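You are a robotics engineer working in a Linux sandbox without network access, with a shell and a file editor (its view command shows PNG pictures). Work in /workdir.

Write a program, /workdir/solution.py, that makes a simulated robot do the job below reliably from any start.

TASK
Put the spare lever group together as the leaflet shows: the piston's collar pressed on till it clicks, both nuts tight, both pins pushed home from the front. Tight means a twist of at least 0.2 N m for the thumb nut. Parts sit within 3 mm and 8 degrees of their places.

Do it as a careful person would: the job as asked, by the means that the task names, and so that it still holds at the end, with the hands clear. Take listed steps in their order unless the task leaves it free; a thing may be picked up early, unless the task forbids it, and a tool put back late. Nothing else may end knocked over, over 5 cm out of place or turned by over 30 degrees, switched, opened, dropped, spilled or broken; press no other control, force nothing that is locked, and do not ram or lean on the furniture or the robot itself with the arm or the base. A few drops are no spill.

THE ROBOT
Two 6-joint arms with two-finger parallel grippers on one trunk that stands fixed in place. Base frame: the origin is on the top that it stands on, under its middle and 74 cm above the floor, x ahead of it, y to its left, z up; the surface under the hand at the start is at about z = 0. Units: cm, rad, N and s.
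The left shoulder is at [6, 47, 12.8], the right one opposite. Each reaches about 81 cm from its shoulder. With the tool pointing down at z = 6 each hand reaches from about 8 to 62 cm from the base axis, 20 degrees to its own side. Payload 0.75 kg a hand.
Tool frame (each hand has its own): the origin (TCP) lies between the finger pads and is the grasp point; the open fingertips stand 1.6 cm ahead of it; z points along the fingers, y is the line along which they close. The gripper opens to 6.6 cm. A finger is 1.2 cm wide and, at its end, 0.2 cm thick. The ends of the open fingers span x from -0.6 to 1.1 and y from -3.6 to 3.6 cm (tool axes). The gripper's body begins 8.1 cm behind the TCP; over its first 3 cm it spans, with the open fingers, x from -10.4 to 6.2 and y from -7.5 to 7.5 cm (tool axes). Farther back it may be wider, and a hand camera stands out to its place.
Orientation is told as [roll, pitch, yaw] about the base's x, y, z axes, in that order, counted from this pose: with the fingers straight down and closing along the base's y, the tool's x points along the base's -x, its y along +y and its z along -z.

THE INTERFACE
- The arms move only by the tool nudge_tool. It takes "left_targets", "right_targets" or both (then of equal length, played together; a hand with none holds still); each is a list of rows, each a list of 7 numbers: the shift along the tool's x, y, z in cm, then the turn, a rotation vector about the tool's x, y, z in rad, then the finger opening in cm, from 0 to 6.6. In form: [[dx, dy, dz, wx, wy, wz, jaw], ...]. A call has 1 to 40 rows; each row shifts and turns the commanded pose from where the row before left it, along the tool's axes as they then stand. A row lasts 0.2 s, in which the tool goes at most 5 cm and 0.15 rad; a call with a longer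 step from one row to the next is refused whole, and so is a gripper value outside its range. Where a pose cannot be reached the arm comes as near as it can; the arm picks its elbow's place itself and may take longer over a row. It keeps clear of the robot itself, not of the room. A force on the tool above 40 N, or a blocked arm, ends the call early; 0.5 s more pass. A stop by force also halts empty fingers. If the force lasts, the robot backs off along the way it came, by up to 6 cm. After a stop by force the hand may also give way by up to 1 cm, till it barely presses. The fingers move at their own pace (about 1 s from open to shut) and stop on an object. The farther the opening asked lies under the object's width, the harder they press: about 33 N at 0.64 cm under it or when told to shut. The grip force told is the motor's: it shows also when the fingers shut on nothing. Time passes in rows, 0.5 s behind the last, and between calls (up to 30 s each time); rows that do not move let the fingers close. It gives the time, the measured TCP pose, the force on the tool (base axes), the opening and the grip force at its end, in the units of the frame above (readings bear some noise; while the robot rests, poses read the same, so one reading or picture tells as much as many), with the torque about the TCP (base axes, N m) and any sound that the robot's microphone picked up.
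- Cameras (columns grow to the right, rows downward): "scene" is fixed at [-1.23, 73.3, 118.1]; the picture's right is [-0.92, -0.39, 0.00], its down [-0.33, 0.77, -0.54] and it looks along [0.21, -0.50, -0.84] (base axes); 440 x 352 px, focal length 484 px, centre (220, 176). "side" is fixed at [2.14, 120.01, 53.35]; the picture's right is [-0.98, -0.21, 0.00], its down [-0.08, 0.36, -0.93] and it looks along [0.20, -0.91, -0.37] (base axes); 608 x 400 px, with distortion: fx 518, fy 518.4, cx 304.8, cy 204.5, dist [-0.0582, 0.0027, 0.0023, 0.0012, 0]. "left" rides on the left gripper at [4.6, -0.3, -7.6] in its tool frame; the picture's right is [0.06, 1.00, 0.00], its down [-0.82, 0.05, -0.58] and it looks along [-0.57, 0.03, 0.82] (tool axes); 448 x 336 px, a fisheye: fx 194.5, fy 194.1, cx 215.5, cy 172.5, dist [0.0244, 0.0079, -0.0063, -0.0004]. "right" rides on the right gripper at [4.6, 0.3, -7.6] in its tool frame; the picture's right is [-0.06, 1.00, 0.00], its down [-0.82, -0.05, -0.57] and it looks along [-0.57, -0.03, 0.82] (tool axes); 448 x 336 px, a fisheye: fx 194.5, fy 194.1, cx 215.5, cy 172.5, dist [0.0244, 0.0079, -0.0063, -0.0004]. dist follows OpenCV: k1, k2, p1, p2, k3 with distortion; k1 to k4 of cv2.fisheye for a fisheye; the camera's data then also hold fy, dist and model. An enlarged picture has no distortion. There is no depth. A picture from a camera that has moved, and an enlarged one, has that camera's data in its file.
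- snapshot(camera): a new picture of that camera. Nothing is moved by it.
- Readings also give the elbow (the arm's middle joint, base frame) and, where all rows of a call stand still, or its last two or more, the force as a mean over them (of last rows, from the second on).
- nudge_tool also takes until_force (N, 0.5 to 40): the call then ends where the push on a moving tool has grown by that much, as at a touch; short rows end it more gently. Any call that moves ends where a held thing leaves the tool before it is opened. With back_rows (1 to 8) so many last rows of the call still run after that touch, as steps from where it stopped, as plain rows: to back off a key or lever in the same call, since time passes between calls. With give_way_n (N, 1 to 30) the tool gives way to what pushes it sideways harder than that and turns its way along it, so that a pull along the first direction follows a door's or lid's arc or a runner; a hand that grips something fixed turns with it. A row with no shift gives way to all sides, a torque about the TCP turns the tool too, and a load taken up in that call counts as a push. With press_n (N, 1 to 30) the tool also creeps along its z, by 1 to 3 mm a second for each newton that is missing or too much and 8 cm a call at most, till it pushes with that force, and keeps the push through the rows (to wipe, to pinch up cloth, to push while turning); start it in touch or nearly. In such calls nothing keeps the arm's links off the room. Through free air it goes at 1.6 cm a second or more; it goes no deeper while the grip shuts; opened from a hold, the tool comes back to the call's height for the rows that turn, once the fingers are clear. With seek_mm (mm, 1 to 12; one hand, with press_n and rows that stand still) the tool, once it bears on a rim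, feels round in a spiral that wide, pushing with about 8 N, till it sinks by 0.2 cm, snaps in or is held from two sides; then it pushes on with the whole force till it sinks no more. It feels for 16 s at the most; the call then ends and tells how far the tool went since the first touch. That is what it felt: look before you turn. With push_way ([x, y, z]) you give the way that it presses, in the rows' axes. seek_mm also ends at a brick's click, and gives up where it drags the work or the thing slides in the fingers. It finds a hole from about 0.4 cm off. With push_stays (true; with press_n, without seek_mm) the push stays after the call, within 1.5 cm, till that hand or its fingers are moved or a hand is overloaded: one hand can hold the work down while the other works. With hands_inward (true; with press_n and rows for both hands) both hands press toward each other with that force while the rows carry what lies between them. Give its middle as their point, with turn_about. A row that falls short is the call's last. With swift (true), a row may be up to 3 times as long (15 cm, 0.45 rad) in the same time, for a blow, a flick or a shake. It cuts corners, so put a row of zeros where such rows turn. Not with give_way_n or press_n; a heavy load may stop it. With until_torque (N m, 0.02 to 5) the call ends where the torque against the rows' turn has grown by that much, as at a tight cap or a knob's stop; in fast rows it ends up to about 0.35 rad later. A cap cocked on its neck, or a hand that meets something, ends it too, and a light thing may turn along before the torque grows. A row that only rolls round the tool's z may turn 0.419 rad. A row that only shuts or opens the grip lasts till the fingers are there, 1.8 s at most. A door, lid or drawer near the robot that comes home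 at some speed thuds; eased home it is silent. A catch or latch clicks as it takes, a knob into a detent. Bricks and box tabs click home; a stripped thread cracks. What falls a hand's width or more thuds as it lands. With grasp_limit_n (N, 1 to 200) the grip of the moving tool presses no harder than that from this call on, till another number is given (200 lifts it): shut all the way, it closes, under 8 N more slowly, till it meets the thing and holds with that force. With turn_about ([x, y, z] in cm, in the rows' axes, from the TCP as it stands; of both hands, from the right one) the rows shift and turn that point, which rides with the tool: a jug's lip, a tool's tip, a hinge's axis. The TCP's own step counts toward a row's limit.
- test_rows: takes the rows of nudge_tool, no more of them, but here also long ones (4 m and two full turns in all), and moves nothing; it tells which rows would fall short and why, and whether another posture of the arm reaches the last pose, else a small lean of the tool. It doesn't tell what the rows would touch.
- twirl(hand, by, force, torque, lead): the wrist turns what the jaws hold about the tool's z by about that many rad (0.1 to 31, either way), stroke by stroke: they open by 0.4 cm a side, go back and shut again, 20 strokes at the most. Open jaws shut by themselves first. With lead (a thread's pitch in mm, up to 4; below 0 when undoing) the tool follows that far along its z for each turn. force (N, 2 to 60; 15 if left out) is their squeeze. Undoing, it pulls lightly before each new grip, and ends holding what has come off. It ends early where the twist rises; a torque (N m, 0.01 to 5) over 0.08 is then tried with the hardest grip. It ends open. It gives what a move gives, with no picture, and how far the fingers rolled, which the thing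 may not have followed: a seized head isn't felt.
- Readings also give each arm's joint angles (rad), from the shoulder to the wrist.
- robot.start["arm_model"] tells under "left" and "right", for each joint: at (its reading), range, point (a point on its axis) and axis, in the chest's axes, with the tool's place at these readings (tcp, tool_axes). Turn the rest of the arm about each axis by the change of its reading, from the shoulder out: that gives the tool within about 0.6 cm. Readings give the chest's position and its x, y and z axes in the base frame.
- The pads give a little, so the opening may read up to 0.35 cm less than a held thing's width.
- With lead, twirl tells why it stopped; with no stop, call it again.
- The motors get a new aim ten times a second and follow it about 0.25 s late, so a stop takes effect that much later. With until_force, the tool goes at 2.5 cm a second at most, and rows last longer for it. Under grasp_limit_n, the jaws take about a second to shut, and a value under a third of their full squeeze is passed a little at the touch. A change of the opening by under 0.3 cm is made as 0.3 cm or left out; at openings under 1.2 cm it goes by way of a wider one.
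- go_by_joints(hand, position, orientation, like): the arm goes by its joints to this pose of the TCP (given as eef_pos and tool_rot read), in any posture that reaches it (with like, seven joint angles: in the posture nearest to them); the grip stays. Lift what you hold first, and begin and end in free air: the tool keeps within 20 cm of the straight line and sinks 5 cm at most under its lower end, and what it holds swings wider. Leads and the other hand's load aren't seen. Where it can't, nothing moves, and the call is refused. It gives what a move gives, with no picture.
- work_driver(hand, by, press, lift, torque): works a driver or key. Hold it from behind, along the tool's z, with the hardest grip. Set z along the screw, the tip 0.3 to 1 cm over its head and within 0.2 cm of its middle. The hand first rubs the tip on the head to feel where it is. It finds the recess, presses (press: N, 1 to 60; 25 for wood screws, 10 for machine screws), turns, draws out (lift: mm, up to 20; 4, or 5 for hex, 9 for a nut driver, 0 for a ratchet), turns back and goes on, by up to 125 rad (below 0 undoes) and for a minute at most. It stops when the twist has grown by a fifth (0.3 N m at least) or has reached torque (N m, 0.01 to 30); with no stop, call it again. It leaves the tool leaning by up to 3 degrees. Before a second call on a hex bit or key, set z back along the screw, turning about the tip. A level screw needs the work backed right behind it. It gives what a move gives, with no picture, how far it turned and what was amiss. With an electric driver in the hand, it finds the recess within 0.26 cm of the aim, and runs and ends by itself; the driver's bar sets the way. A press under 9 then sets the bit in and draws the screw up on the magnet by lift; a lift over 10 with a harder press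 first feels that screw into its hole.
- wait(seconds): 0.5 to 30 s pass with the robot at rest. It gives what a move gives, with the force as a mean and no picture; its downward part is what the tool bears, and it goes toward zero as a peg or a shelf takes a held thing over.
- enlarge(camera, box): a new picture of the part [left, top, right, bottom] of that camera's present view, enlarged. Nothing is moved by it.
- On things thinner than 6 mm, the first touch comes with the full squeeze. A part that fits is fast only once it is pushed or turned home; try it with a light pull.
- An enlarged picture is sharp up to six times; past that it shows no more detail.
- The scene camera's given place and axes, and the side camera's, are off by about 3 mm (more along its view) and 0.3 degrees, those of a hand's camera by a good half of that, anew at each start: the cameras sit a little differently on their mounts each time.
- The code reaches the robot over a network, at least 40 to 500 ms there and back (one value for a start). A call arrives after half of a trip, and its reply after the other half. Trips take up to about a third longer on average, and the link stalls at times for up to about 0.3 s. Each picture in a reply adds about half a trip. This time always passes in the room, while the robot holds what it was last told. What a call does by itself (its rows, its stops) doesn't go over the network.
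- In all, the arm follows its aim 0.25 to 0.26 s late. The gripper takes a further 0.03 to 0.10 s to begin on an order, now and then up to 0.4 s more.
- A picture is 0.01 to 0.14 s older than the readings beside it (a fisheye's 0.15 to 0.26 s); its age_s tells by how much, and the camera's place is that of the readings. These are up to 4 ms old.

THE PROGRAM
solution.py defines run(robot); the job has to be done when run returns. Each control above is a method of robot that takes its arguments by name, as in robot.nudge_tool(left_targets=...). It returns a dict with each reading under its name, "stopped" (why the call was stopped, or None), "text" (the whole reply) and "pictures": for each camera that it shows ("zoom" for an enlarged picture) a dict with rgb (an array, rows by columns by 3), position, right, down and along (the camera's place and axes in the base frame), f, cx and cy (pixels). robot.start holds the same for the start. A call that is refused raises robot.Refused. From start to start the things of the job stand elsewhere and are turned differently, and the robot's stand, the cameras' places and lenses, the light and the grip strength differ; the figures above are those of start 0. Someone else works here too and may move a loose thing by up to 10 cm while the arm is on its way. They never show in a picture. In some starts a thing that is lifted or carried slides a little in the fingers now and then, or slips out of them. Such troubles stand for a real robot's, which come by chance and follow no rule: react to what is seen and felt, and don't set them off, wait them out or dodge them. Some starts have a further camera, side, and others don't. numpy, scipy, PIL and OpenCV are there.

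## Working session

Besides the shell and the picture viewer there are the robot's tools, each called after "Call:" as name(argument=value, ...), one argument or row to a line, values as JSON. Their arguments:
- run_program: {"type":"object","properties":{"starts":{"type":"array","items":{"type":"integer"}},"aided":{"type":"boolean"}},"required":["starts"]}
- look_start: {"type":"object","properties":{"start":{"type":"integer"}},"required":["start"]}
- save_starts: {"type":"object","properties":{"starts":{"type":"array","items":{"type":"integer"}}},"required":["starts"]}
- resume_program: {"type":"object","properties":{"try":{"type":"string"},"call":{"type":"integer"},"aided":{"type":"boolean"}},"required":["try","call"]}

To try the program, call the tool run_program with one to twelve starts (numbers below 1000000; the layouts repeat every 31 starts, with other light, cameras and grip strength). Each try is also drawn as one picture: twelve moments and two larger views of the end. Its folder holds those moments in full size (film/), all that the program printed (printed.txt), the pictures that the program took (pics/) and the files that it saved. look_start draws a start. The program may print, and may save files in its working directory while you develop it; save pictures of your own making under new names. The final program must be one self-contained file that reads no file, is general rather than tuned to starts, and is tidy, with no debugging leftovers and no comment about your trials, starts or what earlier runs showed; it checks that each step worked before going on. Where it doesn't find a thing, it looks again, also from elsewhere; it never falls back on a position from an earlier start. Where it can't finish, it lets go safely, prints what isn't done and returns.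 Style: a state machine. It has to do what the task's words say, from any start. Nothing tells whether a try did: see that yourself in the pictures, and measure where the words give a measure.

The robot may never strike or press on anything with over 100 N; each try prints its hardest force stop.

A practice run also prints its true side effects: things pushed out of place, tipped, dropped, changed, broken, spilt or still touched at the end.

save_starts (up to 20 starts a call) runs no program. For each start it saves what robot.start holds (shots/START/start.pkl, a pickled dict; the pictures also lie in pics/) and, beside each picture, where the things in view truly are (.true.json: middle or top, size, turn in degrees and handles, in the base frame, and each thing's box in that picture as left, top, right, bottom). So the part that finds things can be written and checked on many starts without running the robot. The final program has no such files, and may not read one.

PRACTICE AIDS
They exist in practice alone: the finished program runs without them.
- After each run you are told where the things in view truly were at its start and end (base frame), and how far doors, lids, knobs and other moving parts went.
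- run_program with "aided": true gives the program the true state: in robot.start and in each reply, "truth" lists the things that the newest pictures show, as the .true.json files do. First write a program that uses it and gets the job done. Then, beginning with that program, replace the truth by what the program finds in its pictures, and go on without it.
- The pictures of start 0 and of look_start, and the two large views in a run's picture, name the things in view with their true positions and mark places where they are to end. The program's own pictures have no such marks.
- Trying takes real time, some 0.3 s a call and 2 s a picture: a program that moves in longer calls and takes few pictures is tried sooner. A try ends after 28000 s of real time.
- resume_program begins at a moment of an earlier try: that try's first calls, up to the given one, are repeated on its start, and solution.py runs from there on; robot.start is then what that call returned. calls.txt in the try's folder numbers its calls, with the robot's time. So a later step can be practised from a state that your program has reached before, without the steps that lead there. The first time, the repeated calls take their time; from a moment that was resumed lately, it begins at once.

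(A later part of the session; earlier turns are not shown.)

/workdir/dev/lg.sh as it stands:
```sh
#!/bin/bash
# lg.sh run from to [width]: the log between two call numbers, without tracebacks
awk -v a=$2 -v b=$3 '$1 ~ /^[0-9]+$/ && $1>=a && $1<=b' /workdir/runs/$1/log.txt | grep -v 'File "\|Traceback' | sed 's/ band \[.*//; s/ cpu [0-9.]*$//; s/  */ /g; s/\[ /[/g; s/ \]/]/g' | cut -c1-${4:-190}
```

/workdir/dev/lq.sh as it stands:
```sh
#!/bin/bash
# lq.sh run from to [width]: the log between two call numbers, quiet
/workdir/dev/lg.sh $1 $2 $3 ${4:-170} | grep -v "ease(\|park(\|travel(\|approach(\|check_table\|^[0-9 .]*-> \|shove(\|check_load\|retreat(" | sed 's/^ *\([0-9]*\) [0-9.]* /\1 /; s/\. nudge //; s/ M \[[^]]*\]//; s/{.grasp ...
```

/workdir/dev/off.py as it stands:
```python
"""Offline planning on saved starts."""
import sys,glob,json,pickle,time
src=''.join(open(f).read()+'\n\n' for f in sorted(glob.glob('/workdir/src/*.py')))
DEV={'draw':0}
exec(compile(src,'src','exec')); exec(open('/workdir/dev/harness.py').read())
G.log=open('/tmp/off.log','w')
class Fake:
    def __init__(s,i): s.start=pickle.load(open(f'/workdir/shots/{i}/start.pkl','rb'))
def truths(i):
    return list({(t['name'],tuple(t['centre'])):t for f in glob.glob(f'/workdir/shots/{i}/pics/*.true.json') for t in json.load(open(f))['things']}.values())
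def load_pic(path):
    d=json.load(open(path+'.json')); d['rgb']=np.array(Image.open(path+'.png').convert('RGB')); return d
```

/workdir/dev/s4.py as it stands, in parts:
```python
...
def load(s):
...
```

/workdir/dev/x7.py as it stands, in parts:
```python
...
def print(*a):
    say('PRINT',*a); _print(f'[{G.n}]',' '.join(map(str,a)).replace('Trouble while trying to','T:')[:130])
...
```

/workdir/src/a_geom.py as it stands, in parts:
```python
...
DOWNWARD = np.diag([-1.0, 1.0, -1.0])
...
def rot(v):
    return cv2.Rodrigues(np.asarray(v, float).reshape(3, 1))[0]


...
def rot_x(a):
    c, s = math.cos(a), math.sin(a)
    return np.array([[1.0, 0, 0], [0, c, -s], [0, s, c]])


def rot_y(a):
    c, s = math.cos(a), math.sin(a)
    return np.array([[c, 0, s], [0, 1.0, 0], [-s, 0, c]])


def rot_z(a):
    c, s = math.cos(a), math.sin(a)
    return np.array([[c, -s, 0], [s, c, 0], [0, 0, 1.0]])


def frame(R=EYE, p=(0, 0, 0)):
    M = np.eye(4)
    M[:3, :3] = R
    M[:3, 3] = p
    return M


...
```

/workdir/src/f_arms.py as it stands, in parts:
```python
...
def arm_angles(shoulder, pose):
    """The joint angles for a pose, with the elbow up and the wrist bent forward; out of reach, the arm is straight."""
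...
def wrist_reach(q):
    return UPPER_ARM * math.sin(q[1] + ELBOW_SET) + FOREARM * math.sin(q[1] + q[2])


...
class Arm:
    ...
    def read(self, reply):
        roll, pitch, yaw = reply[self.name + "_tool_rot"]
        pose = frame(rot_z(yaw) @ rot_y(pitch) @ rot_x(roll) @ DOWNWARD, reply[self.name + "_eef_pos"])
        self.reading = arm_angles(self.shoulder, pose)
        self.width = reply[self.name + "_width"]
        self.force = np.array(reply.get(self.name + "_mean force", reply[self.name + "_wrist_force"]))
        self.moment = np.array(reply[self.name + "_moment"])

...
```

```bash
cd /workdir && bash dev/lq.sh 046_start1 338 366 200; cat dev/cl.py
```

```text
338 r 4 pos [15.36 -12.12 2.45] F [0.8 2. -1.] w 5.77 32.9 
339 r 3 pos [15.36 -12.1 1.8] F [1. 1.3 0.4] w 5.77 32.8 
339 let_go(right,_,_)
340 r 1 pos [15.33 -12.12 1.77] F [-0.1 1.7 -7.2] w 5.77 32.7 
341 r 3 g200 pos [15.34 -12.1 1.79] F [0.6 1.7 -2.7] w 6.59 0.1 
341 withdraw(right,_)
342 r 7 pos [15.38 -11.76 6.57] F [-0.7 -1.4 -5.7] w 6.59 0.1 
342 sight(right,cover)
343 see cover OK score 0.91 n 418 chi 1.4 off [-0.03 -0.01 0.02] [0.4 -0.2 0.] sd 0.35 err [0.21 0.05 0.] tilt 0.1/0 yaw -0.2/0.0
343 STATE fetch | put the cover on | real 389
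343 take(cover,_)
344 l 1 pos [25.78 47.77 30.08] F [-0.9 0.5 -4.1] w 6.59 0.0 
345 r 29 pos [25.81 -47.37 29.58] F [6. 1.2 3.4] w 6.59 0.0 
346 r 2 pos [25.91 -47.31 29.86] F [-5.2 -0.4 -6.5] w 6.59 0.1 
347 l 40 pos [15.21 -13.41 17.39] F [-2.7 12.9 -2.8] w 6.59 0.0 
348 l 1 pos [15.2 -13.43 17.38] F [-2.4 13.2 -2.7] w 6.59 0.0 
350 l 9 pos [14.78 -10.33 7.35] F [2.3 -13.9 -1.4] w 6.59 0.1 
350 sight(left,cover)
351 see cover OK score 0.83 n 451 chi 3.4 off [0.44 0.09 0.18] [0. 0.7 -0.5] sd 0.41 err [0.29 -0.13 -0.] tilt 0.1/0 yaw 0.1/0.0
352 l 7 pos [15.14 -10.62 2.96] F [-0.8 -2.6 3.9] w 6.59 0.1 
352 settled across 0.00 along 0.02 turn 0.3
352 sight(left,cover)
353 see cover OK score 0.82 n 570 chi 0.6 off [0.02 0.05 0.03] [0. 0. -0.1] sd 0.11 err [0.31 -0.17 -0.] tilt 0.1/0 yaw 0.1/0.0
353 settled across 0.04 along 0.01 turn 0.3
354 l 3 pos [15.2 -10.61 2.27] F [-0.9 0.9 2.9] w 6.59 0.1 
355 l 3 pos [15.19 -10.7 1.8] F [0.1 0. 4.] w 6.59 0.2 
355 settled across 0.09 along 0.11 turn 0.3
356 l 1 pos [15.23 -10.69 1.78] F [-1. 4.1 -2.] w 6.59 0.1 
357 l 1 g200 pos [15.19 -10.7 1.79] F [-0.4 4.2 0.1] w 5.77 33.1 
358 l 5 pos [15.25 -10.37 3.25] F [-1.3 -1.5 -11.2] w 5.77 32.9 
359 see cover OK score 0.80 n 591 chi 0.1 off [-0.01 -0. 0.01] [-0.1 -0.1 0.1] sd 0.14 err [0.36 -0.21 -0.] tilt 1.3/1 yaw 179.9/0.0
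359 PLAN left cost 1.40 grip 1.26 home
359 STATE fit | put the cover on | real 403
359 bring(left,_,_)
360 l 28 pos [15.74 -13.58 12.17] F [0.9 -2.2 -0.9] w 5.77 32.9 ['stops so far: 1', 'stopped in row 10 (left hand): the arm was blocked; the commanded pose is now the m
360 PRINT Trouble while trying to put the cover on: the left arm stopped in row 10 (left hand): the arm was blocked; the commanded pose is now the measured one
360 STATE recover | put the cover on | real 404
361 l 3 pos [15.74 -13.55 12.04] F [0.3 -0.2 -1.9] w 5.77 32.8 ['stops so far: 1'] 
361 STATE fit | put the cover on | real 405
361 bring(left,_,_)
362 l 21 pos [15.88 -13.02 11.81] F [-2.4 16.6 -7.6] w 5.77 32.7 ['stops so far: 2', 'stopped in row 5 (left hand): the arm was blocked; the commanded pose is now th
362 PRINT Trouble while trying to put the cover on: the left arm stopped in row 5 (left hand): the arm was blocked; the commanded pose is now the measured one
362 STATE recover | put the cover on | real 405
363 l 3 pos [15.87 -13.05 11.82] F [-1.5 11.3 -5.5] w 5.77 33.5 ['stops so far: 2'] 
364 see cover OK score 0.80 n 592 chi 0.0 off [-0. 0. 0.] [-0. -0.1 -0.] sd 0.08 err [0.38 -0.24 -0.04] tilt 4.0/4 yaw -179.0/1.0
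365 l 14 pos [15.77 -13.15 12.17] F [0.4 2.2 -2.8] w 5.77 32.6 ['stops so far: 3', 'stopped in row 5 (left hand): the arm was blocked; the commanded pose is now th
365 PRINT Trouble while trying to put the cover on: the left arm stopped in row 5 (left hand): the arm was blocked; the commanded pose is now the measured one
365 STATE recover | put the cover on | real 408
366 l 3 pos [15.77 -13.15 12.12] F [0.2 0.1 -2.7] w 5.77 32.8 ['stops so far: 3'] 
366 STATE fit | put the cover on | real 408
366 bring(left,_,_)
exec(open('/workdir/dev/off.py').read())
def clutter_image(cell):
    cl=cell.clutter
    h=(cl.solid*(np.arange(cl.solid.shape[2])+1)).max(2); low=np.where(cl.solid.any(2),cl.solid.argmax(2),0)
    im=cv2.applyColorMap((h*8.5).astype(np.uint8),cv2.COLORMAP_JET); im[h==0]=255; im[(low>2)&(np.indices(h.shape).sum(0)%2==0)]=0
    im=cv2.resize(im,None,fx=5,fy=5,interpolation=cv2.INTER_NEAREST)
    for t in cell.things:
        if t.found:
            for p in (t.points()[::3,:2]-cl.LOW[:2]+.5)*5: cv2.circle(im,(int(p[1]),int(p[0])),1,(90,90,90),-1)
    return im[::-1,::-1]
if __name__=='__main__':
    ims=[clutter_image(restore(f'/workdir/runs/{d}/ck_00.pkl',None).cell) for d in sys.argv[1:]]; ims+=[ims[0]*0]*(len(ims)%2)
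    cv2.imwrite('/tmp/m.png',np.vstack([np.hstack(ims[i:i+2]) for i in range(0,len(ims),2)]))
```

View /workdir/runs/046_start1/film.png

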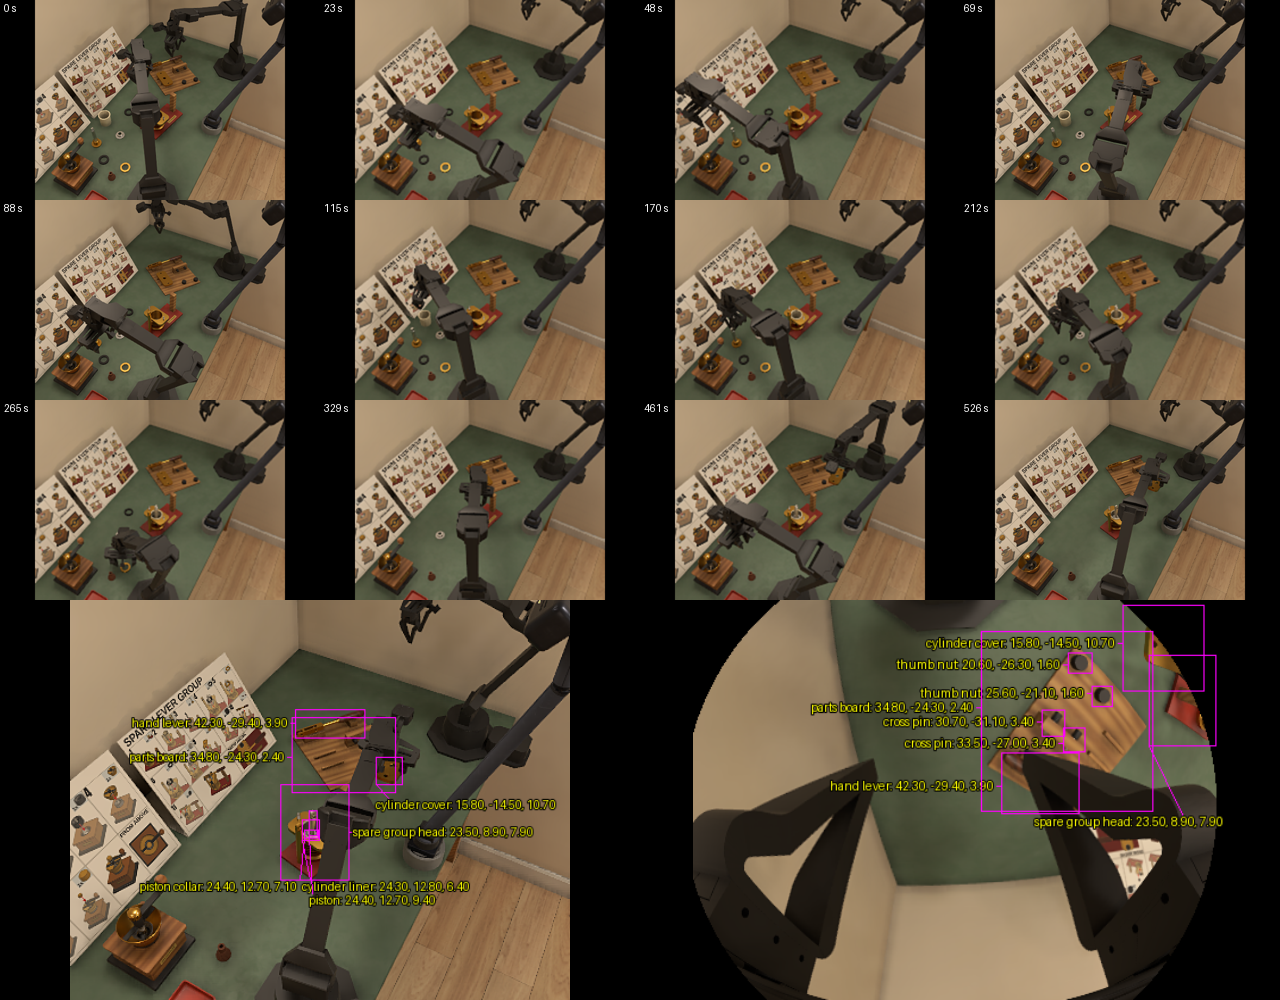

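```bash
cd /workdir && grep -a "^ 360\|^ 362\|^ 374" runs/046_start1/log.txt | grep -a nudge | cut -c1-600; cat > /tmp/a.py <<'E'
exec(open('/workdir/dev/off.py').read())
C=pickle.load(open('/workdir/runs/046_start1/calls.pkl','rb')); sh=np.array([6,47,12.8])
def pose(r):
    a,b,c=r['left_tool_rot']; return frame(rot_z(c)@rot_y(b)@rot_x(a)@DOWNWARD,r['left_eef_pos'])
prev=None
for n,name,k,r in C:
    if 'left_eef_pos' not in r: continue
    if n in(360,):
        M=pose(prev)
        for row in k['left_targets'][:14]:
            M=M@frame(rot(row[3:6]),row[:3]); print('   ',M[:3,3].round(1),arm_angles(sh,M).round(2))
    if n in (347,348,350,358,360,362,365,374): print(n,r['left_joint angles'],arm_angles(sh,pose(r)).round(3),r['left_elbow'])
    prev=r
E
python3 /tmp/a.py
```

```text
 360  508.1     . nudge l 28  pos [ 15.74 -13.58  12.17] F [ 0.9 -2.2 -0.9] M [0.3  0.1  0.03] w 5.77 32.9 ['stops so far: 1', 'stopped in row 10 (left hand): the arm was blocked; the commanded pose is now the measured one'] 
 362  511.0     . nudge l 21  pos [ 15.88 -13.02  11.81] F [-2.4 16.6 -7.6] M [ 0.07 -0.07  0.02] w 5.77 32.7 ['stops so far: 2', 'stopped in row 5 (left hand): the arm was blocked; the commanded pose is now the measured one'] 
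 374  525.9    . nudge l 40  pos [ 16.   -12.79  12.17] F [-2.4 15.6 -7.2] M [-0.12  0.   -0.02] w 5.77 33.0 ['stops so far: 7, the hardest at 40 N', 'stopped in row 4 (left hand): the force on the tool passed its limit at 40 N (the readings are from after the stop); the commanded pose is now the measured one'] 
347 [1.417, 0.642, 0.0, 0.855, 0.009, 1.208, -0.192] [-1.42  0.64  0.86 -0.01  1.21  0.19] [9.5, 24.49, 33.28]
348 [1.417, 0.642, 0.0, 0.853, 0.009, 1.208, -0.192] [-1.42  0.64  0.85 -0.01  1.21  0.19] [9.5, 24.48, 33.19]
350 [1.407, 0.581, 0.0, 1.29, 0.047, 0.864, -0.243] [-1.41  0.58  1.29 -0.05  0.86  0.24] [9.5, 25.81, 34.6]
358 [1.401, 0.648, 0.0, 1.312, 0.04, 0.798, -0.239] [-1.4   0.65  1.31 -0.04  0.8   0.24] [9.91, 24.5, 33.1]
    [ 15.1 -11.5   1.1] [-1.41  0.74  1.2  -0.03  0.86  0.23]
    [ 15.1 -12.9   1.8] [-1.41  0.79  1.1  -0.02  0.92  0.21]
    [ 15.5 -13.4   5.5] [-1.41  0.73  1.08 -0.02  0.94  0.21]
    [ 15.6 -13.6   6.9] [-1.41  0.72  1.06 -0.02  0.97  0.21]
    [ 15.6 -13.8   9.2] [-1.41  0.7   1.02 -0.02  1.01  0.2 ]
    [ 15.7 -13.8  12.1] [-1.41  0.68  0.97 -0.02  1.07  0.2 ]
    [ 15.7 -13.7  15. ] [-1.41  0.65  0.92 -0.02  1.13  0.19]
    [ 15.7 -13.5  17.3] [-1.41  0.63  0.88 -0.01  1.18  0.19]
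    [ 15.7 -13.3  18.7] [-1.41  0.62  0.85 -0.01  1.21  0.19]
    [ 15.7 -13.2  19.5] [-1.41  0.62  0.84 -0.01  1.22  0.18]
    [ 16.  -12.5  18.5] [-1.4   0.61  0.88 -0.    1.22  0.15]
    [ 16.4 -11.9  18.6] [-1.4   0.59  0.9   0.01  1.22  0.12]
    [ 17.  -11.1  18.8] [-1.39  0.57  0.93  0.03  1.23  0.07]
    [ 17.7 -10.   19.1] [-1.39  0.53  0.97  0.05  1.23  0.01]
360 [1.408, 0.716, 0.0, 0.88, 0.012, 1.18, -0.194] [-1.41  0.72  0.88 -0.01  1.18  0.19] [9.88, 23.11, 31.51]
362 [1.407, 0.716, 0.0, 0.885, 0.002, 1.201, -0.169] [-1.41  0.71  0.89 -0.    1.2   0.17] [9.9, 23.2, 31.49]
365 [1.405, 0.716, 0.0, 0.874, 0.014, 1.206, -0.178] [-1.41  0.71  0.88 -0.01  1.2   0.18] [10.02, 23.2, 31.52]
374 [1.396, 0.714, 0.0, 0.873, 0.031, 1.223, -0.199] [-1.4   0.71  0.88 -0.03  1.22  0.2 ] [10.2, 23.2, 31.6]
```

```bash
cd /workdir && cat > /tmp/a.py <<'E'
exec(open('/workdir/dev/off.py').read())
import os
for run in sorted(glob.glob('/workdir/runs/04[2-6]_*')):
    if not os.path.exists(run+'/calls.pkl'): continue
    C=pickle.load(open(run+'/calls.pkl','rb')); prev=None; out=[]
    for n,name,k,r in C:
        if 'left_eef_pos' not in r: continue
        for h,sy in (('left',47),('right',-47)):
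            if prev and h+'_targets' in k and abs(r[h+'_width']-5.77)<.12 and r[h+'_finger_force']>15 and prev[h+'_finger_force']>15:
                a,b=(np.array(x[h+'_joint angles'])[[0,1,3,4,5,6]] for x in (prev,r))
                if b[1]<a[1]-0.008:
                    xs=[(wrist_reach(q),math.hypot(x[h+'_eef_pos'][0]-6,x[h+'_eef_pos'][1]-sy)) for q,x in ((a,prev),(b,r))]
                    out.append((min(xs)[0],min(xs)[1],n,h[0],a[1]-b[1],r[h+'_wrist_force'][2]))
        prev=r
    print(run[-11:],' '.join(f'{n}{h}:{w:.0f}/{l:.0f} dq{d:.2f} F{f:.0f}' for w,l,n,h,d,f in sorted(out)[::-1][:3]))
E
python3 /tmp/a.py
```

```text
/042_start0 
042_start12 
042_start26 
/042_start4 
/043_start0 97l:51/52 dq0.01 F-5 104l:49/49 dq0.03 F2 99l:47/48 dq0.16 F-7
043_start12 102l:49/50 dq0.02 F3 101l:49/50 dq0.02 F2 95l:33/34 dq0.05 F-6
043_start26 153l:51/48 dq0.07 F2 154l:51/48 dq0.02 F0 452r:51/57 dq0.09 F-18
/043_start4 92l:49/49 dq0.03 F-5 98l:44/44 dq0.01 F2 94l:41/41 dq0.32 F-7
/044_start0 105l:51/52 dq0.01 F-5 387r:51/52 dq0.03 F-1 389r:50/52 dq0.06 F-1
044_start12 383r:58/64 dq0.05 F1 113l:49/50 dq0.01 F-3 112l:49/49 dq0.02 F3
044_start17 122l:51/51 dq0.03 F-6 128l:50/50 dq0.06 F4 124l:49/49 dq0.04 F-9
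044_start26 111l:50/47 dq0.01 F-1 384l:50/43 dq0.02 F-11 110l:50/47 dq0.03 F2
/044_start4 
/044_start8 98r:53/58 dq0.02 F-6 104r:52/57 dq0.04 F-0
045_start12 426l:47/50 dq0.32 F-10 428l:46/48 dq0.06 F-2 394r:40/41 dq0.02 F-10
045_start13 107l:50/59 dq0.01 F-0 100l:37/47 dq0.05 F-6
045_start17 367r:48/49 dq0.03 F-2 118l:48/51 dq0.02 F-0 369r:48/49 dq0.02 F-3
045_start26 394l:50/43 dq0.01 F-9 110l:48/47 dq0.01 F2 109l:48/47 dq0.01 F2
045_start27 106l:47/47 dq0.02 F-5 376r:45/51 dq0.06 F-2 108l:45/53 dq0.14 F-6
/045_start3 116l:48/42 dq0.04 F-6 385r:45/50 dq0.08 F-2 381r:36/31 dq0.05 F-11
/045_start4 102l:49/49 dq0.01 F-5 104l:46/45 dq0.15 F-8 106l:45/44 dq0.08 F4
/045_start8 106r:52/60 dq0.02 F-5 371r:48/49 dq0.15 F-1 108r:42/49 dq0.45 F4
/046_start1 358l:50/58 dq0.02 F-11 331r:43/42 dq0.03 F-12 333r:36/36 dq0.33 F-1
046_start12 401l:51/55 dq0.02 F-10 115l:49/49 dq0.01 F2 406l:46/48 dq0.06 F-1
046_start13 110l:50/59 dq0.01 F2 436l:46/57 dq0.07 F-4 419l:46/48 dq0.02 F-11
046_start15 111l:46/53 dq0.12 F2 103l:26/31 dq0.07 F-6
046_start20 359r:52/56 dq0.04 F-1 361r:52/56 dq0.01 F-1 111l:43/42 dq0.06 F5
046_start23 91r:52/60 dq0.05 F-5 93r:46/57 dq0.28 F-3
046_start24 357r:51/54 dq0.08 F-1 359r:50/54 dq0.01 F-1 101r:50/60 dq0.11 F-7
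046_start27 106l:47/47 dq0.03 F-5 345r:45/51 dq0.06 F-2 108l:45/53 dq0.13 F-6
/046_start3 96l:49/42 dq0.04 F-5 353r:45/50 dq0.08 F-2 349r:36/31 dq0.04 F-10
046_start30 356l:53/50 dq0.03 F-10 326r:38/38 dq0.04 F-11 101l:35/35 dq0.05 F-5
```

```bash
cd /workdir; wc -l src/*.py; cat src/a_geom.py src/b_shapes.py src/c_parts.py
```

```text
   110 src/a_geom.py
   153 src/b_shapes.py
   213 src/c_parts.py
   200 src/d_vision.py
   131 src/e_belief.py
   207 src/f_arms.py
   212 src/g_plan.py
   111 src/h_moves.py
   163 src/h_views.py
   209 src/i_cell.py
   148 src/i_find.py
   239 src/j_hands.py
   221 src/k_fit.py
   175 src/l_job.py
  2492 total
import itertools
import math
from contextlib import suppress
from functools import partial

import cv2
import numpy as np
from scipy import ndimage
from scipy.spatial import ConvexHull
from scipy.spatial.transform import Rotation

# ---------------------------------------------------------------- geometry (cm, rad)

EYE = np.eye(3)
UP = np.array([0.0, 0.0, 1.0])
DOWNWARD = np.diag([-1.0, 1.0, -1.0])
CUBE = np.array(list(itertools.product((-1.0, 1.0), repeat=3)))


def rot(v):
    return cv2.Rodrigues(np.asarray(v, float).reshape(3, 1))[0]


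def rotvec(R):
    return Rotation.from_matrix(R).as_rotvec()


def rot_x(a):
    c, s = math.cos(a), math.sin(a)
    return np.array([[1.0, 0, 0], [0, c, -s], [0, s, c]])


def rot_y(a):
    c, s = math.cos(a), math.sin(a)
    return np.array([[c, 0, s], [0, 1.0, 0], [-s, 0, c]])


def rot_z(a):
    c, s = math.cos(a), math.sin(a)
    return np.array([[c, -s, 0], [s, c, 0], [0, 0, 1.0]])


def frame(R=EYE, p=(0, 0, 0)):
    M = np.eye(4)
    M[:3, :3] = R
    M[:3, 3] = p
    return M


def shift(x=0.0, y=0.0, z=0.0):
    return frame(EYE, (x, y, z))


def flat(x, y, z=0.0, yaw=0.0):
    return frame(rot_z(yaw), (x, y, z))


def inv(M):
    return frame(M[:3, :3].T, -M[:3, :3].T @ M[:3, 3])


def carry(M, points):
    return np.asarray(points, float) @ M[:3, :3].T + M[:3, 3]


def yaw_of(M):
    return math.atan2(M[1, 0] - M[0, 1], M[0, 0] + M[1, 1])


def tilt_of(M):
    return math.acos(min(1.0, max(-1.0, M[2, 2])))


def wrap(a, period=2 * math.pi):
    return (a + period / 2) % period - period / 2


def norm(v):
    return float(np.linalg.norm(v))


def unit(v):
    v = np.asarray(v, float)
    return v / np.maximum(np.linalg.norm(v, axis=-1, keepdims=True), 1e-12)


def skew(v):
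    return np.array([[0, -v[2], v[1]], [v[2], 0, -v[0]], [-v[1], v[0], 0.0]])


def nudged(M, step):
    """The pose M shifted by step[:3] and turned by step[3:] about its origin, in its parent's axes."""
    return frame(rot(step[3:]) @ M[:3, :3], M[:3, 3] + step[:3])


def gap(M, goal):
    """The step for which nudged(M, step) is the goal."""
    return np.r_[goal[:3, 3] - M[:3, 3], rotvec(goal[:3, :3] @ M[:3, :3].T)]


def blend(A, B, t):
    return nudged(A, gap(A, B) * t)


def turn_onto(a, b):
    """The least rotation that takes the direction a to the direction b."""
    axis = np.cross(a, b)
    return rot(unit(axis) * math.atan2(norm(axis), float(np.dot(a, b))))


# ---------------------------------------------------------------- shapes: their edges, and what they hide

class Lathe:
    """A surface of revolution about the z axis of `at`, from a profile of (radius, z) points.

    `mute` lists the profile points whose circles are not drawn; `walls` lists the
    profile segments that show an outline (all, if left out).
    """

    def __init__(self, profile, at=np.eye(4), mute=(), walls=None, tag=""):
        self.profile, self.at, self.tag = np.array(profile, float), at, tag
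        self.back, self.mute = np.linalg.inv(at), mute
        self.walls = range(len(profile) - 1) if walls is None else walls

    def edges(self, eye, step):
        points, tangents = [], []
        for i, (r, z) in enumerate(self.profile):
            if r > 0 and i not in self.mute:
                a = np.linspace(0, 2 * math.pi, max(12, int(2 * math.pi * r / step)), endpoint=False)
                points.append(np.c_[r * np.cos(a), r * np.sin(a), np.full(len(a), z)])
                tangents.append(np.c_[-np.sin(a), np.cos(a), 0 * a])
        e = carry(self.back, eye)
        for i in self.walls:
            (r0, z0), (r1, z1) = self.profile[i], self.profile[i + 1]
            if abs(z1 - z0) < 0.25:
                continue
            c = (r0 + (r1 - r0) / (z1 - z0) * (e[2] - z0)) / max(math.hypot(e[0], e[1]), 1e-6)
            if abs(c) < 1:
                for a in math.atan2(e[1], e[0]) + np.array([1, -1]) * math.acos(c):
                    p, d = line_samples((r0 * math.cos(a), r0 * math.sin(a), z0),
                                        (r1 * math.cos(a), r1 * math.sin(a), z1), step)
                    points.append(p)
                    tangents.append(d)
        if not points:
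            return np.zeros((0, 3)), np.zeros((0, 3))
        return carry(self.at, np.vstack(points)), np.vstack(tangents) @ self.at[:3, :3].T

    def hides(self, eye, points, last):
        e = carry(self.back, eye)
        d = carry(self.back, points) - e
        dd, ed, ee = d[:, 0] ** 2 + d[:, 1] ** 2, d[:, :2] @ e[:2], e[:2] @ e[:2]
        hidden = np.zeros(len(d), bool)
        if not (ee - ed ** 2 / (dd + 1e-12) < self.profile[:, 0].max() ** 2).any():
            return hidden
        for (r0, z0), (r1, z1) in zip(self.profile, self.profile[1:]):
            if abs(z1 - z0) < 1e-6:
                t = (z0 - e[2]) / (d[:, 2] + 1e-12)
                r = np.sqrt(np.abs(ee + 2 * ed * t + dd * t * t))
                hidden |= (t > 0) & (t < last) & (r > min(r0, r1)) & (r < max(r0, r1))
                continue
            k = (r1 - r0) / (z1 - z0)
            m, n = r0 + k * (e[2] - z0), k * d[:, 2]
            a, b, c = dd - n * n + 1e-12, ed - m * n, ee - m * m
            disc = b * b - a * c
            root = np.sqrt(np.maximum(disc, 0))
            for t in ((-b - root) / a, (-b + root) / a):
                z = e[2] + t * d[:, 2]
                hidden |= (disc > 1e-7 * np.abs(b * b)) & (t > 0) & (t < last) & (z > min(z0, z1)) & (z < max(z0, z1))
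        return hidden


class Hull:
    """A convex solid, given by its corners and by the lines on it that show as edges.

    `holes` are (centre, axis, radius) of round holes that one can look into.
    """

    def __init__(self, corners, lines=(), holes=(), at=np.eye(4), tag=""):
        self.corners, self.tag = carry(at, corners), tag
        self.lines = [carry(at, line) for line in lines]
        self.holes = [(carry(at, c), at[:3, :3] @ np.array(a, float), r) for c, a, r in holes]
        self.planes = np.unique(ConvexHull(self.corners).equations.round(6), axis=0)

    def edges(self, eye, step):
        parts = [line_samples(a, b, step) for a, b in self.lines]
        if not parts:
            return np.zeros((0, 3)), np.zeros((0, 3))
        return np.vstack([p for p, _ in parts]), np.vstack([d for _, d in parts])

    def hides(self, eye, points, last):
        d = points - eye
        height = self.planes[:, :3] @ eye + self.planes[:, 3] + 0.004
        rate = d @ self.planes[:, :3].T + 1e-12
        t = -height / rate
        enter = np.where(rate < 0, t, 0).max(1)
        leave = np.where(rate > 0, t, 9e9).min(1)
        hidden = (enter < leave) & (enter < last)
        for centre, axis, radius in self.holes:
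            off = eye + d * enter[:, None] - centre
            hidden &= np.linalg.norm(off - np.outer(off @ axis, axis), axis=1) > radius
        return hidden

    def distance(self, points):
        return (points @ self.planes[:, :3].T + self.planes[:, 3]).max(1)


def line_samples(a, b, step):
    a, b = np.array(a, float), np.array(b, float)
    n = max(1, int(round(norm(b - a) / step)))
    return a + np.outer((np.arange(n) + 0.5) / n, b - a), np.tile(unit(b - a), (n, 1))


def outline(x0, x1, y0, y1, r=0.0, n=4):
    """A rectangle with corners rounded by r."""
    if r == 0:
        return [(x1, y1), (x0, y1), (x0, y0), (x1, y0)]
    centres = outline(x0 + r, x1 - r, y0 + r, y1 - r)
    return [(x + r * math.cos(a), y + r * math.sin(a)) for i, (x, y) in enumerate(centres)
            for a in np.linspace(i, i + 1, n + 1) * math.pi / 2]


def loop(corners):
    return list(zip(corners, corners[1:] + corners[:1]))


def prism(shape, z0, z1, at=np.eye(4), holes=(), top=None, draw="bts", tag=""):
    """A solid between `shape` at z0 and `top` at z1; `draw` picks its bottom, top and side edges."""
    low = [(x, y, z0) for x, y in shape]
    high = [(x, y, z1) for x, y in (top or shape)]
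    lines = (loop(low) if "b" in draw else []) + (loop(high) if "t" in draw else [])
    if "s" in draw and len(shape) == 4:
        lines += list(zip(low, high))
    return Hull(low + high, lines, holes, at, tag)


def box(x0, x1, y0, y1, z0, z1, **more):
    return prism(outline(x0, x1, y0, y1), z0, z1, **more)


def bore(radius, chamfer, z0, z1, at=np.eye(4), tag=""):
    """The wall of a through hole with a chamfer at each end."""
    return Lathe([(radius + chamfer, z0), (radius, z0 + chamfer), (radius, z1 - chamfer), (radius + chamfer, z1)],
                 at, walls=(), tag=tag)


def visible_edges(body, eye, step, blockers=()):
    """Points and tangents on the edges of a body (a list of shapes) that an eye sees, and the shape of each.

    `blockers` are (pose, body) of other things, in this body's frame.
    """
    parts = [shape.edges(eye, step) for shape in body]
    points, tangents = np.vstack([p for p, _ in parts]), np.vstack([d for _, d in parts])
    owner = np.concatenate([np.full(len(p), i) for i, (p, _) in enumerate(parts)])
    for pose, shapes, play in [(np.eye(4), body, 0.04)] + [(*blocker, 0.3) for blocker in blockers]:
        back = inv(pose)
        for shape in shapes:
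            if len(points):
                last = 1 - play / np.linalg.norm(points - eye, axis=1)
                keep = ~shape.hides(carry(back, eye), carry(back, points), last)
                points, tangents, owner = points[keep], tangents[keep], owner[keep]
    return points, tangents, owner


# ---------------------------------------------------------------- solids, for keeping clear

def block(x0, x1, y0, y1, z0, z1, corner=0.0, hole=0.0, at=np.eye(4)):
    """A solid: its pose, and its half sizes, corner radius and the radius of a hole along its z."""
    middle = shift((x0 + x1) / 2, (y0 + y1) / 2, (z0 + z1) / 2)
    return at @ middle, np.array([(x1 - x0) / 2, (y1 - y0) / 2, (z1 - z0) / 2, corner, hole])


def column(r, z0, z1, hole=0.0, at=np.eye(4)):
    return block(-r, r, -r, r, z0, z1, r, hole, at)


def posed(pose, solids):
    return [(pose @ at, size) for at, size in solids]


def skin(corners, spacing):
    """Points on the sides of a solid given by two matching loops of corners, and on its ends."""
    low, high = (np.array(c, float) for c in corners)
    levels = np.linspace(0, 1, int(math.ceil(np.linalg.norm(high - low, axis=1).max() / spacing)) + 1)
    points = []
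    for t in levels:
        ring = low + (high - low) * t
        for a, b in zip(ring, np.roll(ring, -1, 0)):
            points.append(np.linspace(a, b, int(math.ceil(norm(b - a) / spacing + 1e-6)), endpoint=False))
    for ring in (low, high):
        n = int(math.ceil(max(norm(ring[1] - ring[0]), norm(ring[2] - ring[1])) / spacing)) + 1
        points += [np.linspace(a, b, n)[1:-1] for a, b in
                   zip(np.linspace(ring[0], ring[1], n)[1:-1], np.linspace(ring[3], ring[2], n)[1:-1])]
    return np.vstack(points)


def solid_skin(solid, spacing):
    at, (x, y, z, corner, hole) = solid
    points = skin([[(a, b, h) for a, b in outline(-x, x, -y, y)] for h in (-z, z)], spacing)
    core = np.clip(points[:, :2], [corner - x, corner - y], [x - corner, y - corner])
    off = points[:, :2] - core
    points[:, :2] = core + off * np.minimum(1, corner / (np.linalg.norm(off, axis=1, keepdims=True) + 1e-9))
    return carry(at, points[np.hypot(points[:, 0], points[:, 1]) >= hole])


class Room:
    """Solids, the table and other clutter, with the distance from points to the nearest of them."""

    def __init__(self, solids, clutter=None, table=True):
        self.back = np.array([inv(at)[:3] for at, _ in solids]).reshape(-1, 3, 4)
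        self.size = np.array([size for _, size in solids]).reshape(-1, 5)
        self.clutter, self.table = clutter, table

    def distance(self, points, within=6.0):
        nearest = np.minimum(points[:, 2], within) if self.table else np.full(len(points), within)
        if self.clutter:
            nearest = np.minimum(nearest, self.clutter.distance(points))
        middle = (points.min(0) + points.max(0)) / 2
        span = norm(points.max(0) - middle) + within
        near = np.linalg.norm(np.maximum(np.abs(self.back @ np.r_[middle, 1]) - self.size[:, :3], 0), axis=1) < span
        if near.any():
            local = np.abs(self.back[near, :, :3] @ points.T + self.back[near, :, 3:])
            x, y, z, corner, hole = self.size[near].T[:, :, None]
            across = outside(local[:, 0] - x + corner, local[:, 1] - y + corner) - corner
            across = np.where(hole > 0, np.maximum(across, hole - np.hypot(local[:, 0], local[:, 1])), across)
            nearest = np.minimum(nearest, outside(across, local[:, 2] - z).min(0))
        return nearest


def outside(a, b):
    """The signed distance to the quadrant in which a and b are both below zero."""
    return np.hypot(np.maximum(a, 0), np.maximum(b, 0)) + np.minimum(np.maximum(a, b), 0)


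# ---------------------------------------------------------------- the parts, each in its own frame

class Kind:
    """A kind of part: the shapes that show, the solids to keep clear of, and its symmetry about z (0: round)."""

    def __init__(self, name, body, solids, symmetry):
        self.name, self.body, self.solids, self.symmetry = name, body, solids, symmetry
        self.points = np.vstack([solid_skin(s, 0.9) for s in solids])
        self.low, self.high = self.points.min(0), self.points.max(0)
        self.middle = (self.low + self.high) / 2
        self.radius = float(np.linalg.norm(self.points - self.middle, axis=1).max())


ALONG_X, ALONG_Y = frame(rot_y(math.pi / 2)), frame(rot_x(-math.pi / 2))
FRONT = np.array([0.0, -1.0, 0.0])  # the side of the head's label, and of the pins' heads on the board
POST_X, STUD_Y, STUD_TOP, PIVOT_Z, ROD_TOP = -4.8, 4.6, 11.52, 14.8, 15.8


def tongue(x, hole_z):
    """The flat end with a cross hole that the post and the piston rod have."""
    flats = outline(x - 0.68, x + 0.68, -0.4, 0.4)
    return [prism(flats, hole_z - 0.8, hole_z + 0.68, holes=[((x, 0, hole_z), (0, 1, 0), 0.435)], tag="tongue"),
            prism(flats, hole_z + 0.68, hole_z + 1, top=outline(x - 0.5, x + 0.5, -0.22, 0.22), draw="ts", tag="tongue"),
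            bore(0.343, 0.08, -0.4, 0.4, shift(x, 0, hole_z) @ ALONG_Y, tag="tongue")]


def ring(inner, outer, c, squash=0.0):
    """A ring with chamfers, squashed along its y by a share of its width."""
    return [Lathe([(inner, c), (inner, 0.8 - c), (inner + c, 0.8), (outer - c, 0.8), (outer, 0.8 - c), (outer, c),
                   (outer - c, 0), (inner + c, 0), (inner, c)], np.diag([1, 1 - squash, 1, 1]),
                  walls=(4,), mute=(6, 7, 8))]


def seal_body(width=4.8):
    return ring(1.45, 2.4, 0.08, max(0.0, 1 - (width + 0.05) / 4.8))


def cheek(y0, y1):
    pivots = (0.0, POST_X)
    return [prism(outline(-6.0, 2.6, -0.8, 0.8, 0.27, 2), y0, y1, ALONG_Y,
                  holes=[((x, 0, 0), (0, 0, 1), 0.435) for x in pivots]),
            *(bore(0.344, 0.08, y0, y1, shift(x) @ ALONG_Y) for x in pivots)]


HEAD = Kind(
    "group head",
    [box(-6.56, 14.58, -5.35, 5.35, 0, 1.2),
     box(4.8, 10.86, -4.31, -2.9, 1.1, 1.22, draw="t", tag="label"),
     Lathe([(3.9, 1.2), (3.9, 2.24), (3.4, 2.74), (3.4, 8.12)], mute=(0, 2, 3), walls=()),
     prism(outline(-3.5, 3.5, -5.8, 5.8, 1.58), 8.12, 9.12, holes=[((0, 0, 0), (0, 0, 1), 2.865)]),
     Lathe([(2.855, 9.12), (2.745, 9.01), (2.745, 3.0)], mute=(2,), walls=()),
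     *(Lathe([(0.38, 9.12), (0.38, STUD_TOP - 0.08), (0.3, STUD_TOP), (0, STUD_TOP)], shift(0, y))
       for y in (STUD_Y, -STUD_Y)),
     Lathe([(0.795, 1.2), (0.795, 14.0), (0, 14.0)], shift(POST_X), mute=(0,)),
     *tongue(POST_X, PIVOT_Z),
     box(11.55, 13.51, -1.27, 1.27, 1.2, 13.58)],
    [block(-6.56, 14.58, -5.35, 5.35, 0, 1.2), column(3.9, 1.2, 8.12, 2.745),
     block(-3.5, 3.5, -5.8, 5.8, 8.12, 9.12, 1.58, 2.745),
     column(0.38, 9.12, STUD_TOP, at=shift(0, STUD_Y)), column(0.38, 9.12, STUD_TOP, at=shift(0, -STUD_Y)),
     column(0.8, 1.2, 14.0, at=shift(POST_X)), block(POST_X - 0.68, POST_X + 0.68, -0.4, 0.4, 14.0, ROD_TOP),
     block(11.55, 13.51, -1.27, 1.27, 1.2, 13.58)], 1)
BOARD_BLOCKS = [(-11.5, 11.5, -13, 13, 0, 0.8), (1, 10, 0, 2.03, 0.8, 4.82), (-9.52, -2.56, 7.34, 10.71, 0.8, 3.03),
                (6, 8.48, 7.34, 10.71, 0.8, 2.75), (-10, -3.05, -0.37, 0.37, 0.8, 1.8), (-10, -3.05, -5.37, -4.63, 0.8, 1.8)]
BOARD = Kind("parts board", [box(*b) for b in BOARD_BLOCKS], [block(*b) for b in BOARD_BLOCKS], 1)
LINER = Kind(
    "liner",
    [Lathe([(2.42, 0), (2.42, 6.27), (2.55, 6.4), (3.0, 6.4), (3.0, 6.1), (2.715, 6.1), (2.715, 0.15), (2.565, 0),
            (2.42, 0)], walls=(3, 5), mute=(7, 8))],
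    [column(2.715, 0, 6.1, 2.42), column(3.0, 6.1, 6.4, 2.42)], 0)
PISTON = Kind(
    "piston",
    [Lathe([(0, 0), (2.35, 0), (2.35, 0.78), (1.39, 0.78), (1.39, 2.98), (1.19, 3.18), (0.795, 3.18)], tag="foot"),
     Lathe([(0.795, 3.18), (0.795, 10.93), (0.725, 11.0), (0, 11.0)], mute=(0,), tag="rod"),
     *tongue(0, 11.8)],
    [column(2.35, 0, 0.8), column(1.39, 0.8, 3.2), column(0.8, 3.2, 11.0), block(-0.68, 0.68, -0.4, 0.4, 11.0, 12.8)], 2)
SEAL = Kind("seal", seal_body(), [column(2.4, 0, 0.8, 1.45)], 0)
SPACER = Kind("spacer ring", ring(1.43, 2.3, 0.087), [column(2.3, 0, 0.8, 1.43)], 0)
COLLAR = Kind(
    "collar",
    [Lathe([(0.828, 0), (0.828, 1.6), (1.25, 1.6), (1.35, 1.5), (1.35, 0.4), (2.2, 0.4), (2.2, 0), (0.828, 0)],
           walls=(3, 5), mute=(7,))],
    [column(2.2, 0, 0.4, 0.83), column(1.35, 0.4, 1.6, 0.83)], 0)
COVER_HOLES = [(0, 0.845), (STUD_Y, 0.454), (-STUD_Y, 0.454)]
COVER = Kind(
    "cover",
    [prism(outline(-2.9, 2.9, -5.8, 5.8, 1.39), 0, 1, holes=[((0, y, 0), (0, 0, 1), r + 0.125) for y, r in COVER_HOLES]),
     *(bore(r, 0.115, 0, 1, shift(0, y)) for y, r in COVER_HOLES)],
    [block(-2.9, 2.9, -5.8, 5.8, 0, 1, 1.39, 0.845)], 2)
NUT = Kind("thumb nut", [Lathe([(0, 0), (1.28, 0), (1.28, 1.5), (1.2, 1.6), (0, 1.6)], mute=(2,))],
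           [column(1.3, 0, 1.6)], 0)
LEVER = Kind(
    "lever",
    [*cheek(0.44, 0.84), *cheek(-0.84, -0.44), box(-4.08, -3.52, -0.44, 0.44, -0.8, 0.8),
     box(0.73, 2.6, -0.44, 0.44, -0.8, 0.8), Lathe([(0.48, 2.6), (0.48, 8.02)], ALONG_X),
     Lathe([(0, 8.02), (0.77, 8.02), (1.08, 9.19), (1.08, 16.02), (0.68, 16.84), (0, 16.84)], ALONG_X, mute=(2, 3))],
    [block(-6.0, 2.6, -0.84, 0.84, -0.8, 0.8), column(0.48, 2.6, 8.02, at=ALONG_X),
     column(1.1, 8.02, 16.84, at=ALONG_X)], 1)
PIN = Kind(
    "pin",
    [Lathe([(0, -1.6), (0.61, -1.6), (0.69, -1.52), (0.69, 0), (0.3, 0)], mute=(2,), tag="head"),
     Lathe([(0.3, 0), (0.3, 2.2), (0.12, 2.5), (0, 2.5)], mute=(0, 1), tag="shaft")],
    [column(0.69, -1.6, 0), column(0.3, 0, 2.5)], 0)

# Where the board keeps its parts.
ON_BOARD = [(COVER, shift(-6.54, -2.49, 1.8)), (LEVER, shift(-5.35, 9.03, 3.9)),
            (PIN, shift(2.97, -0.05, 3.37) @ ALONG_Y), (PIN, shift(8.0, -0.05, 3.37) @ ALONG_Y)]
BOARD_TOP = 0.8


def rest_of(kind):
    """How a part lies on a level top."""
    return {PIN: shift(z=0.69) @ ALONG_X, LEVER: shift(z=0.8) @ frame(rot_y(-0.02))}.get(kind, np.eye(4))


# ---------------------------------------------------------------- the hand, in the tool's frame

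JAW_MAX = 6.6
PINCH = np.array([0.385, 0.0, 1.575])  # between the ends of the fingertips
FINGER_LOOPS = [[(x, y, z) for x, y in outline(*span)] for z, span in (
    (1.575, (-0.117, 0.888, -0.008, 0.15)), (-3.5, (-1.95, 1.82, 0.51, 2.62)), (-5.0, (-2.6, 2.4, 0.65, 2.8)),
    (-7.8, (-2.0, 2.0, 0.75, 2.8)))]
KNUCKLE = [(2.4, 0.8, -3.9), (2.4, 2.8, -3.9)]
PALM = [block(-2.4, 2.4, -7.5, 7.5, -10.1, -7.7), block(2.4, 6.2, -1.4, 1.4, -9.8, -7.0),
        block(-11.0, -2.4, -2.3, 2.3, -14.5, -8.1), block(-3.2, 3.2, -3.5, 3.5, -22.0, -10.1)]
FINGER_SKIN = np.vstack([skin(FINGER_LOOPS[i:i + 2], spacing) for i, spacing in enumerate((0.5, 0.9, 1.2))])
PALM_SKIN = np.vstack([solid_skin(s, 1.6) for s in PALM])


def finger_points(width):
    side = FINGER_SKIN + (0, width / 2, 0)
    return np.vstack([side, side * (1, -1, 1)])


def finger_body(width):
    """The fingers as the hand's camera sees them."""
    body = []
    for sign in (1, -1):
        tip, root, *rest = ([(x, sign * (y + width / 2), z) for x, y, z in ring] for ring in [*FINGER_LOOPS, KNUCKLE])
        half = [np.add(a, b) / 2 for a, b in zip(tip, root)]
        body += [Hull(tip + root, [(tip[2], tip[3]), (tip[0], half[0]), (tip[2], half[2])]), Hull(sum(rest, root))]
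    return body
```

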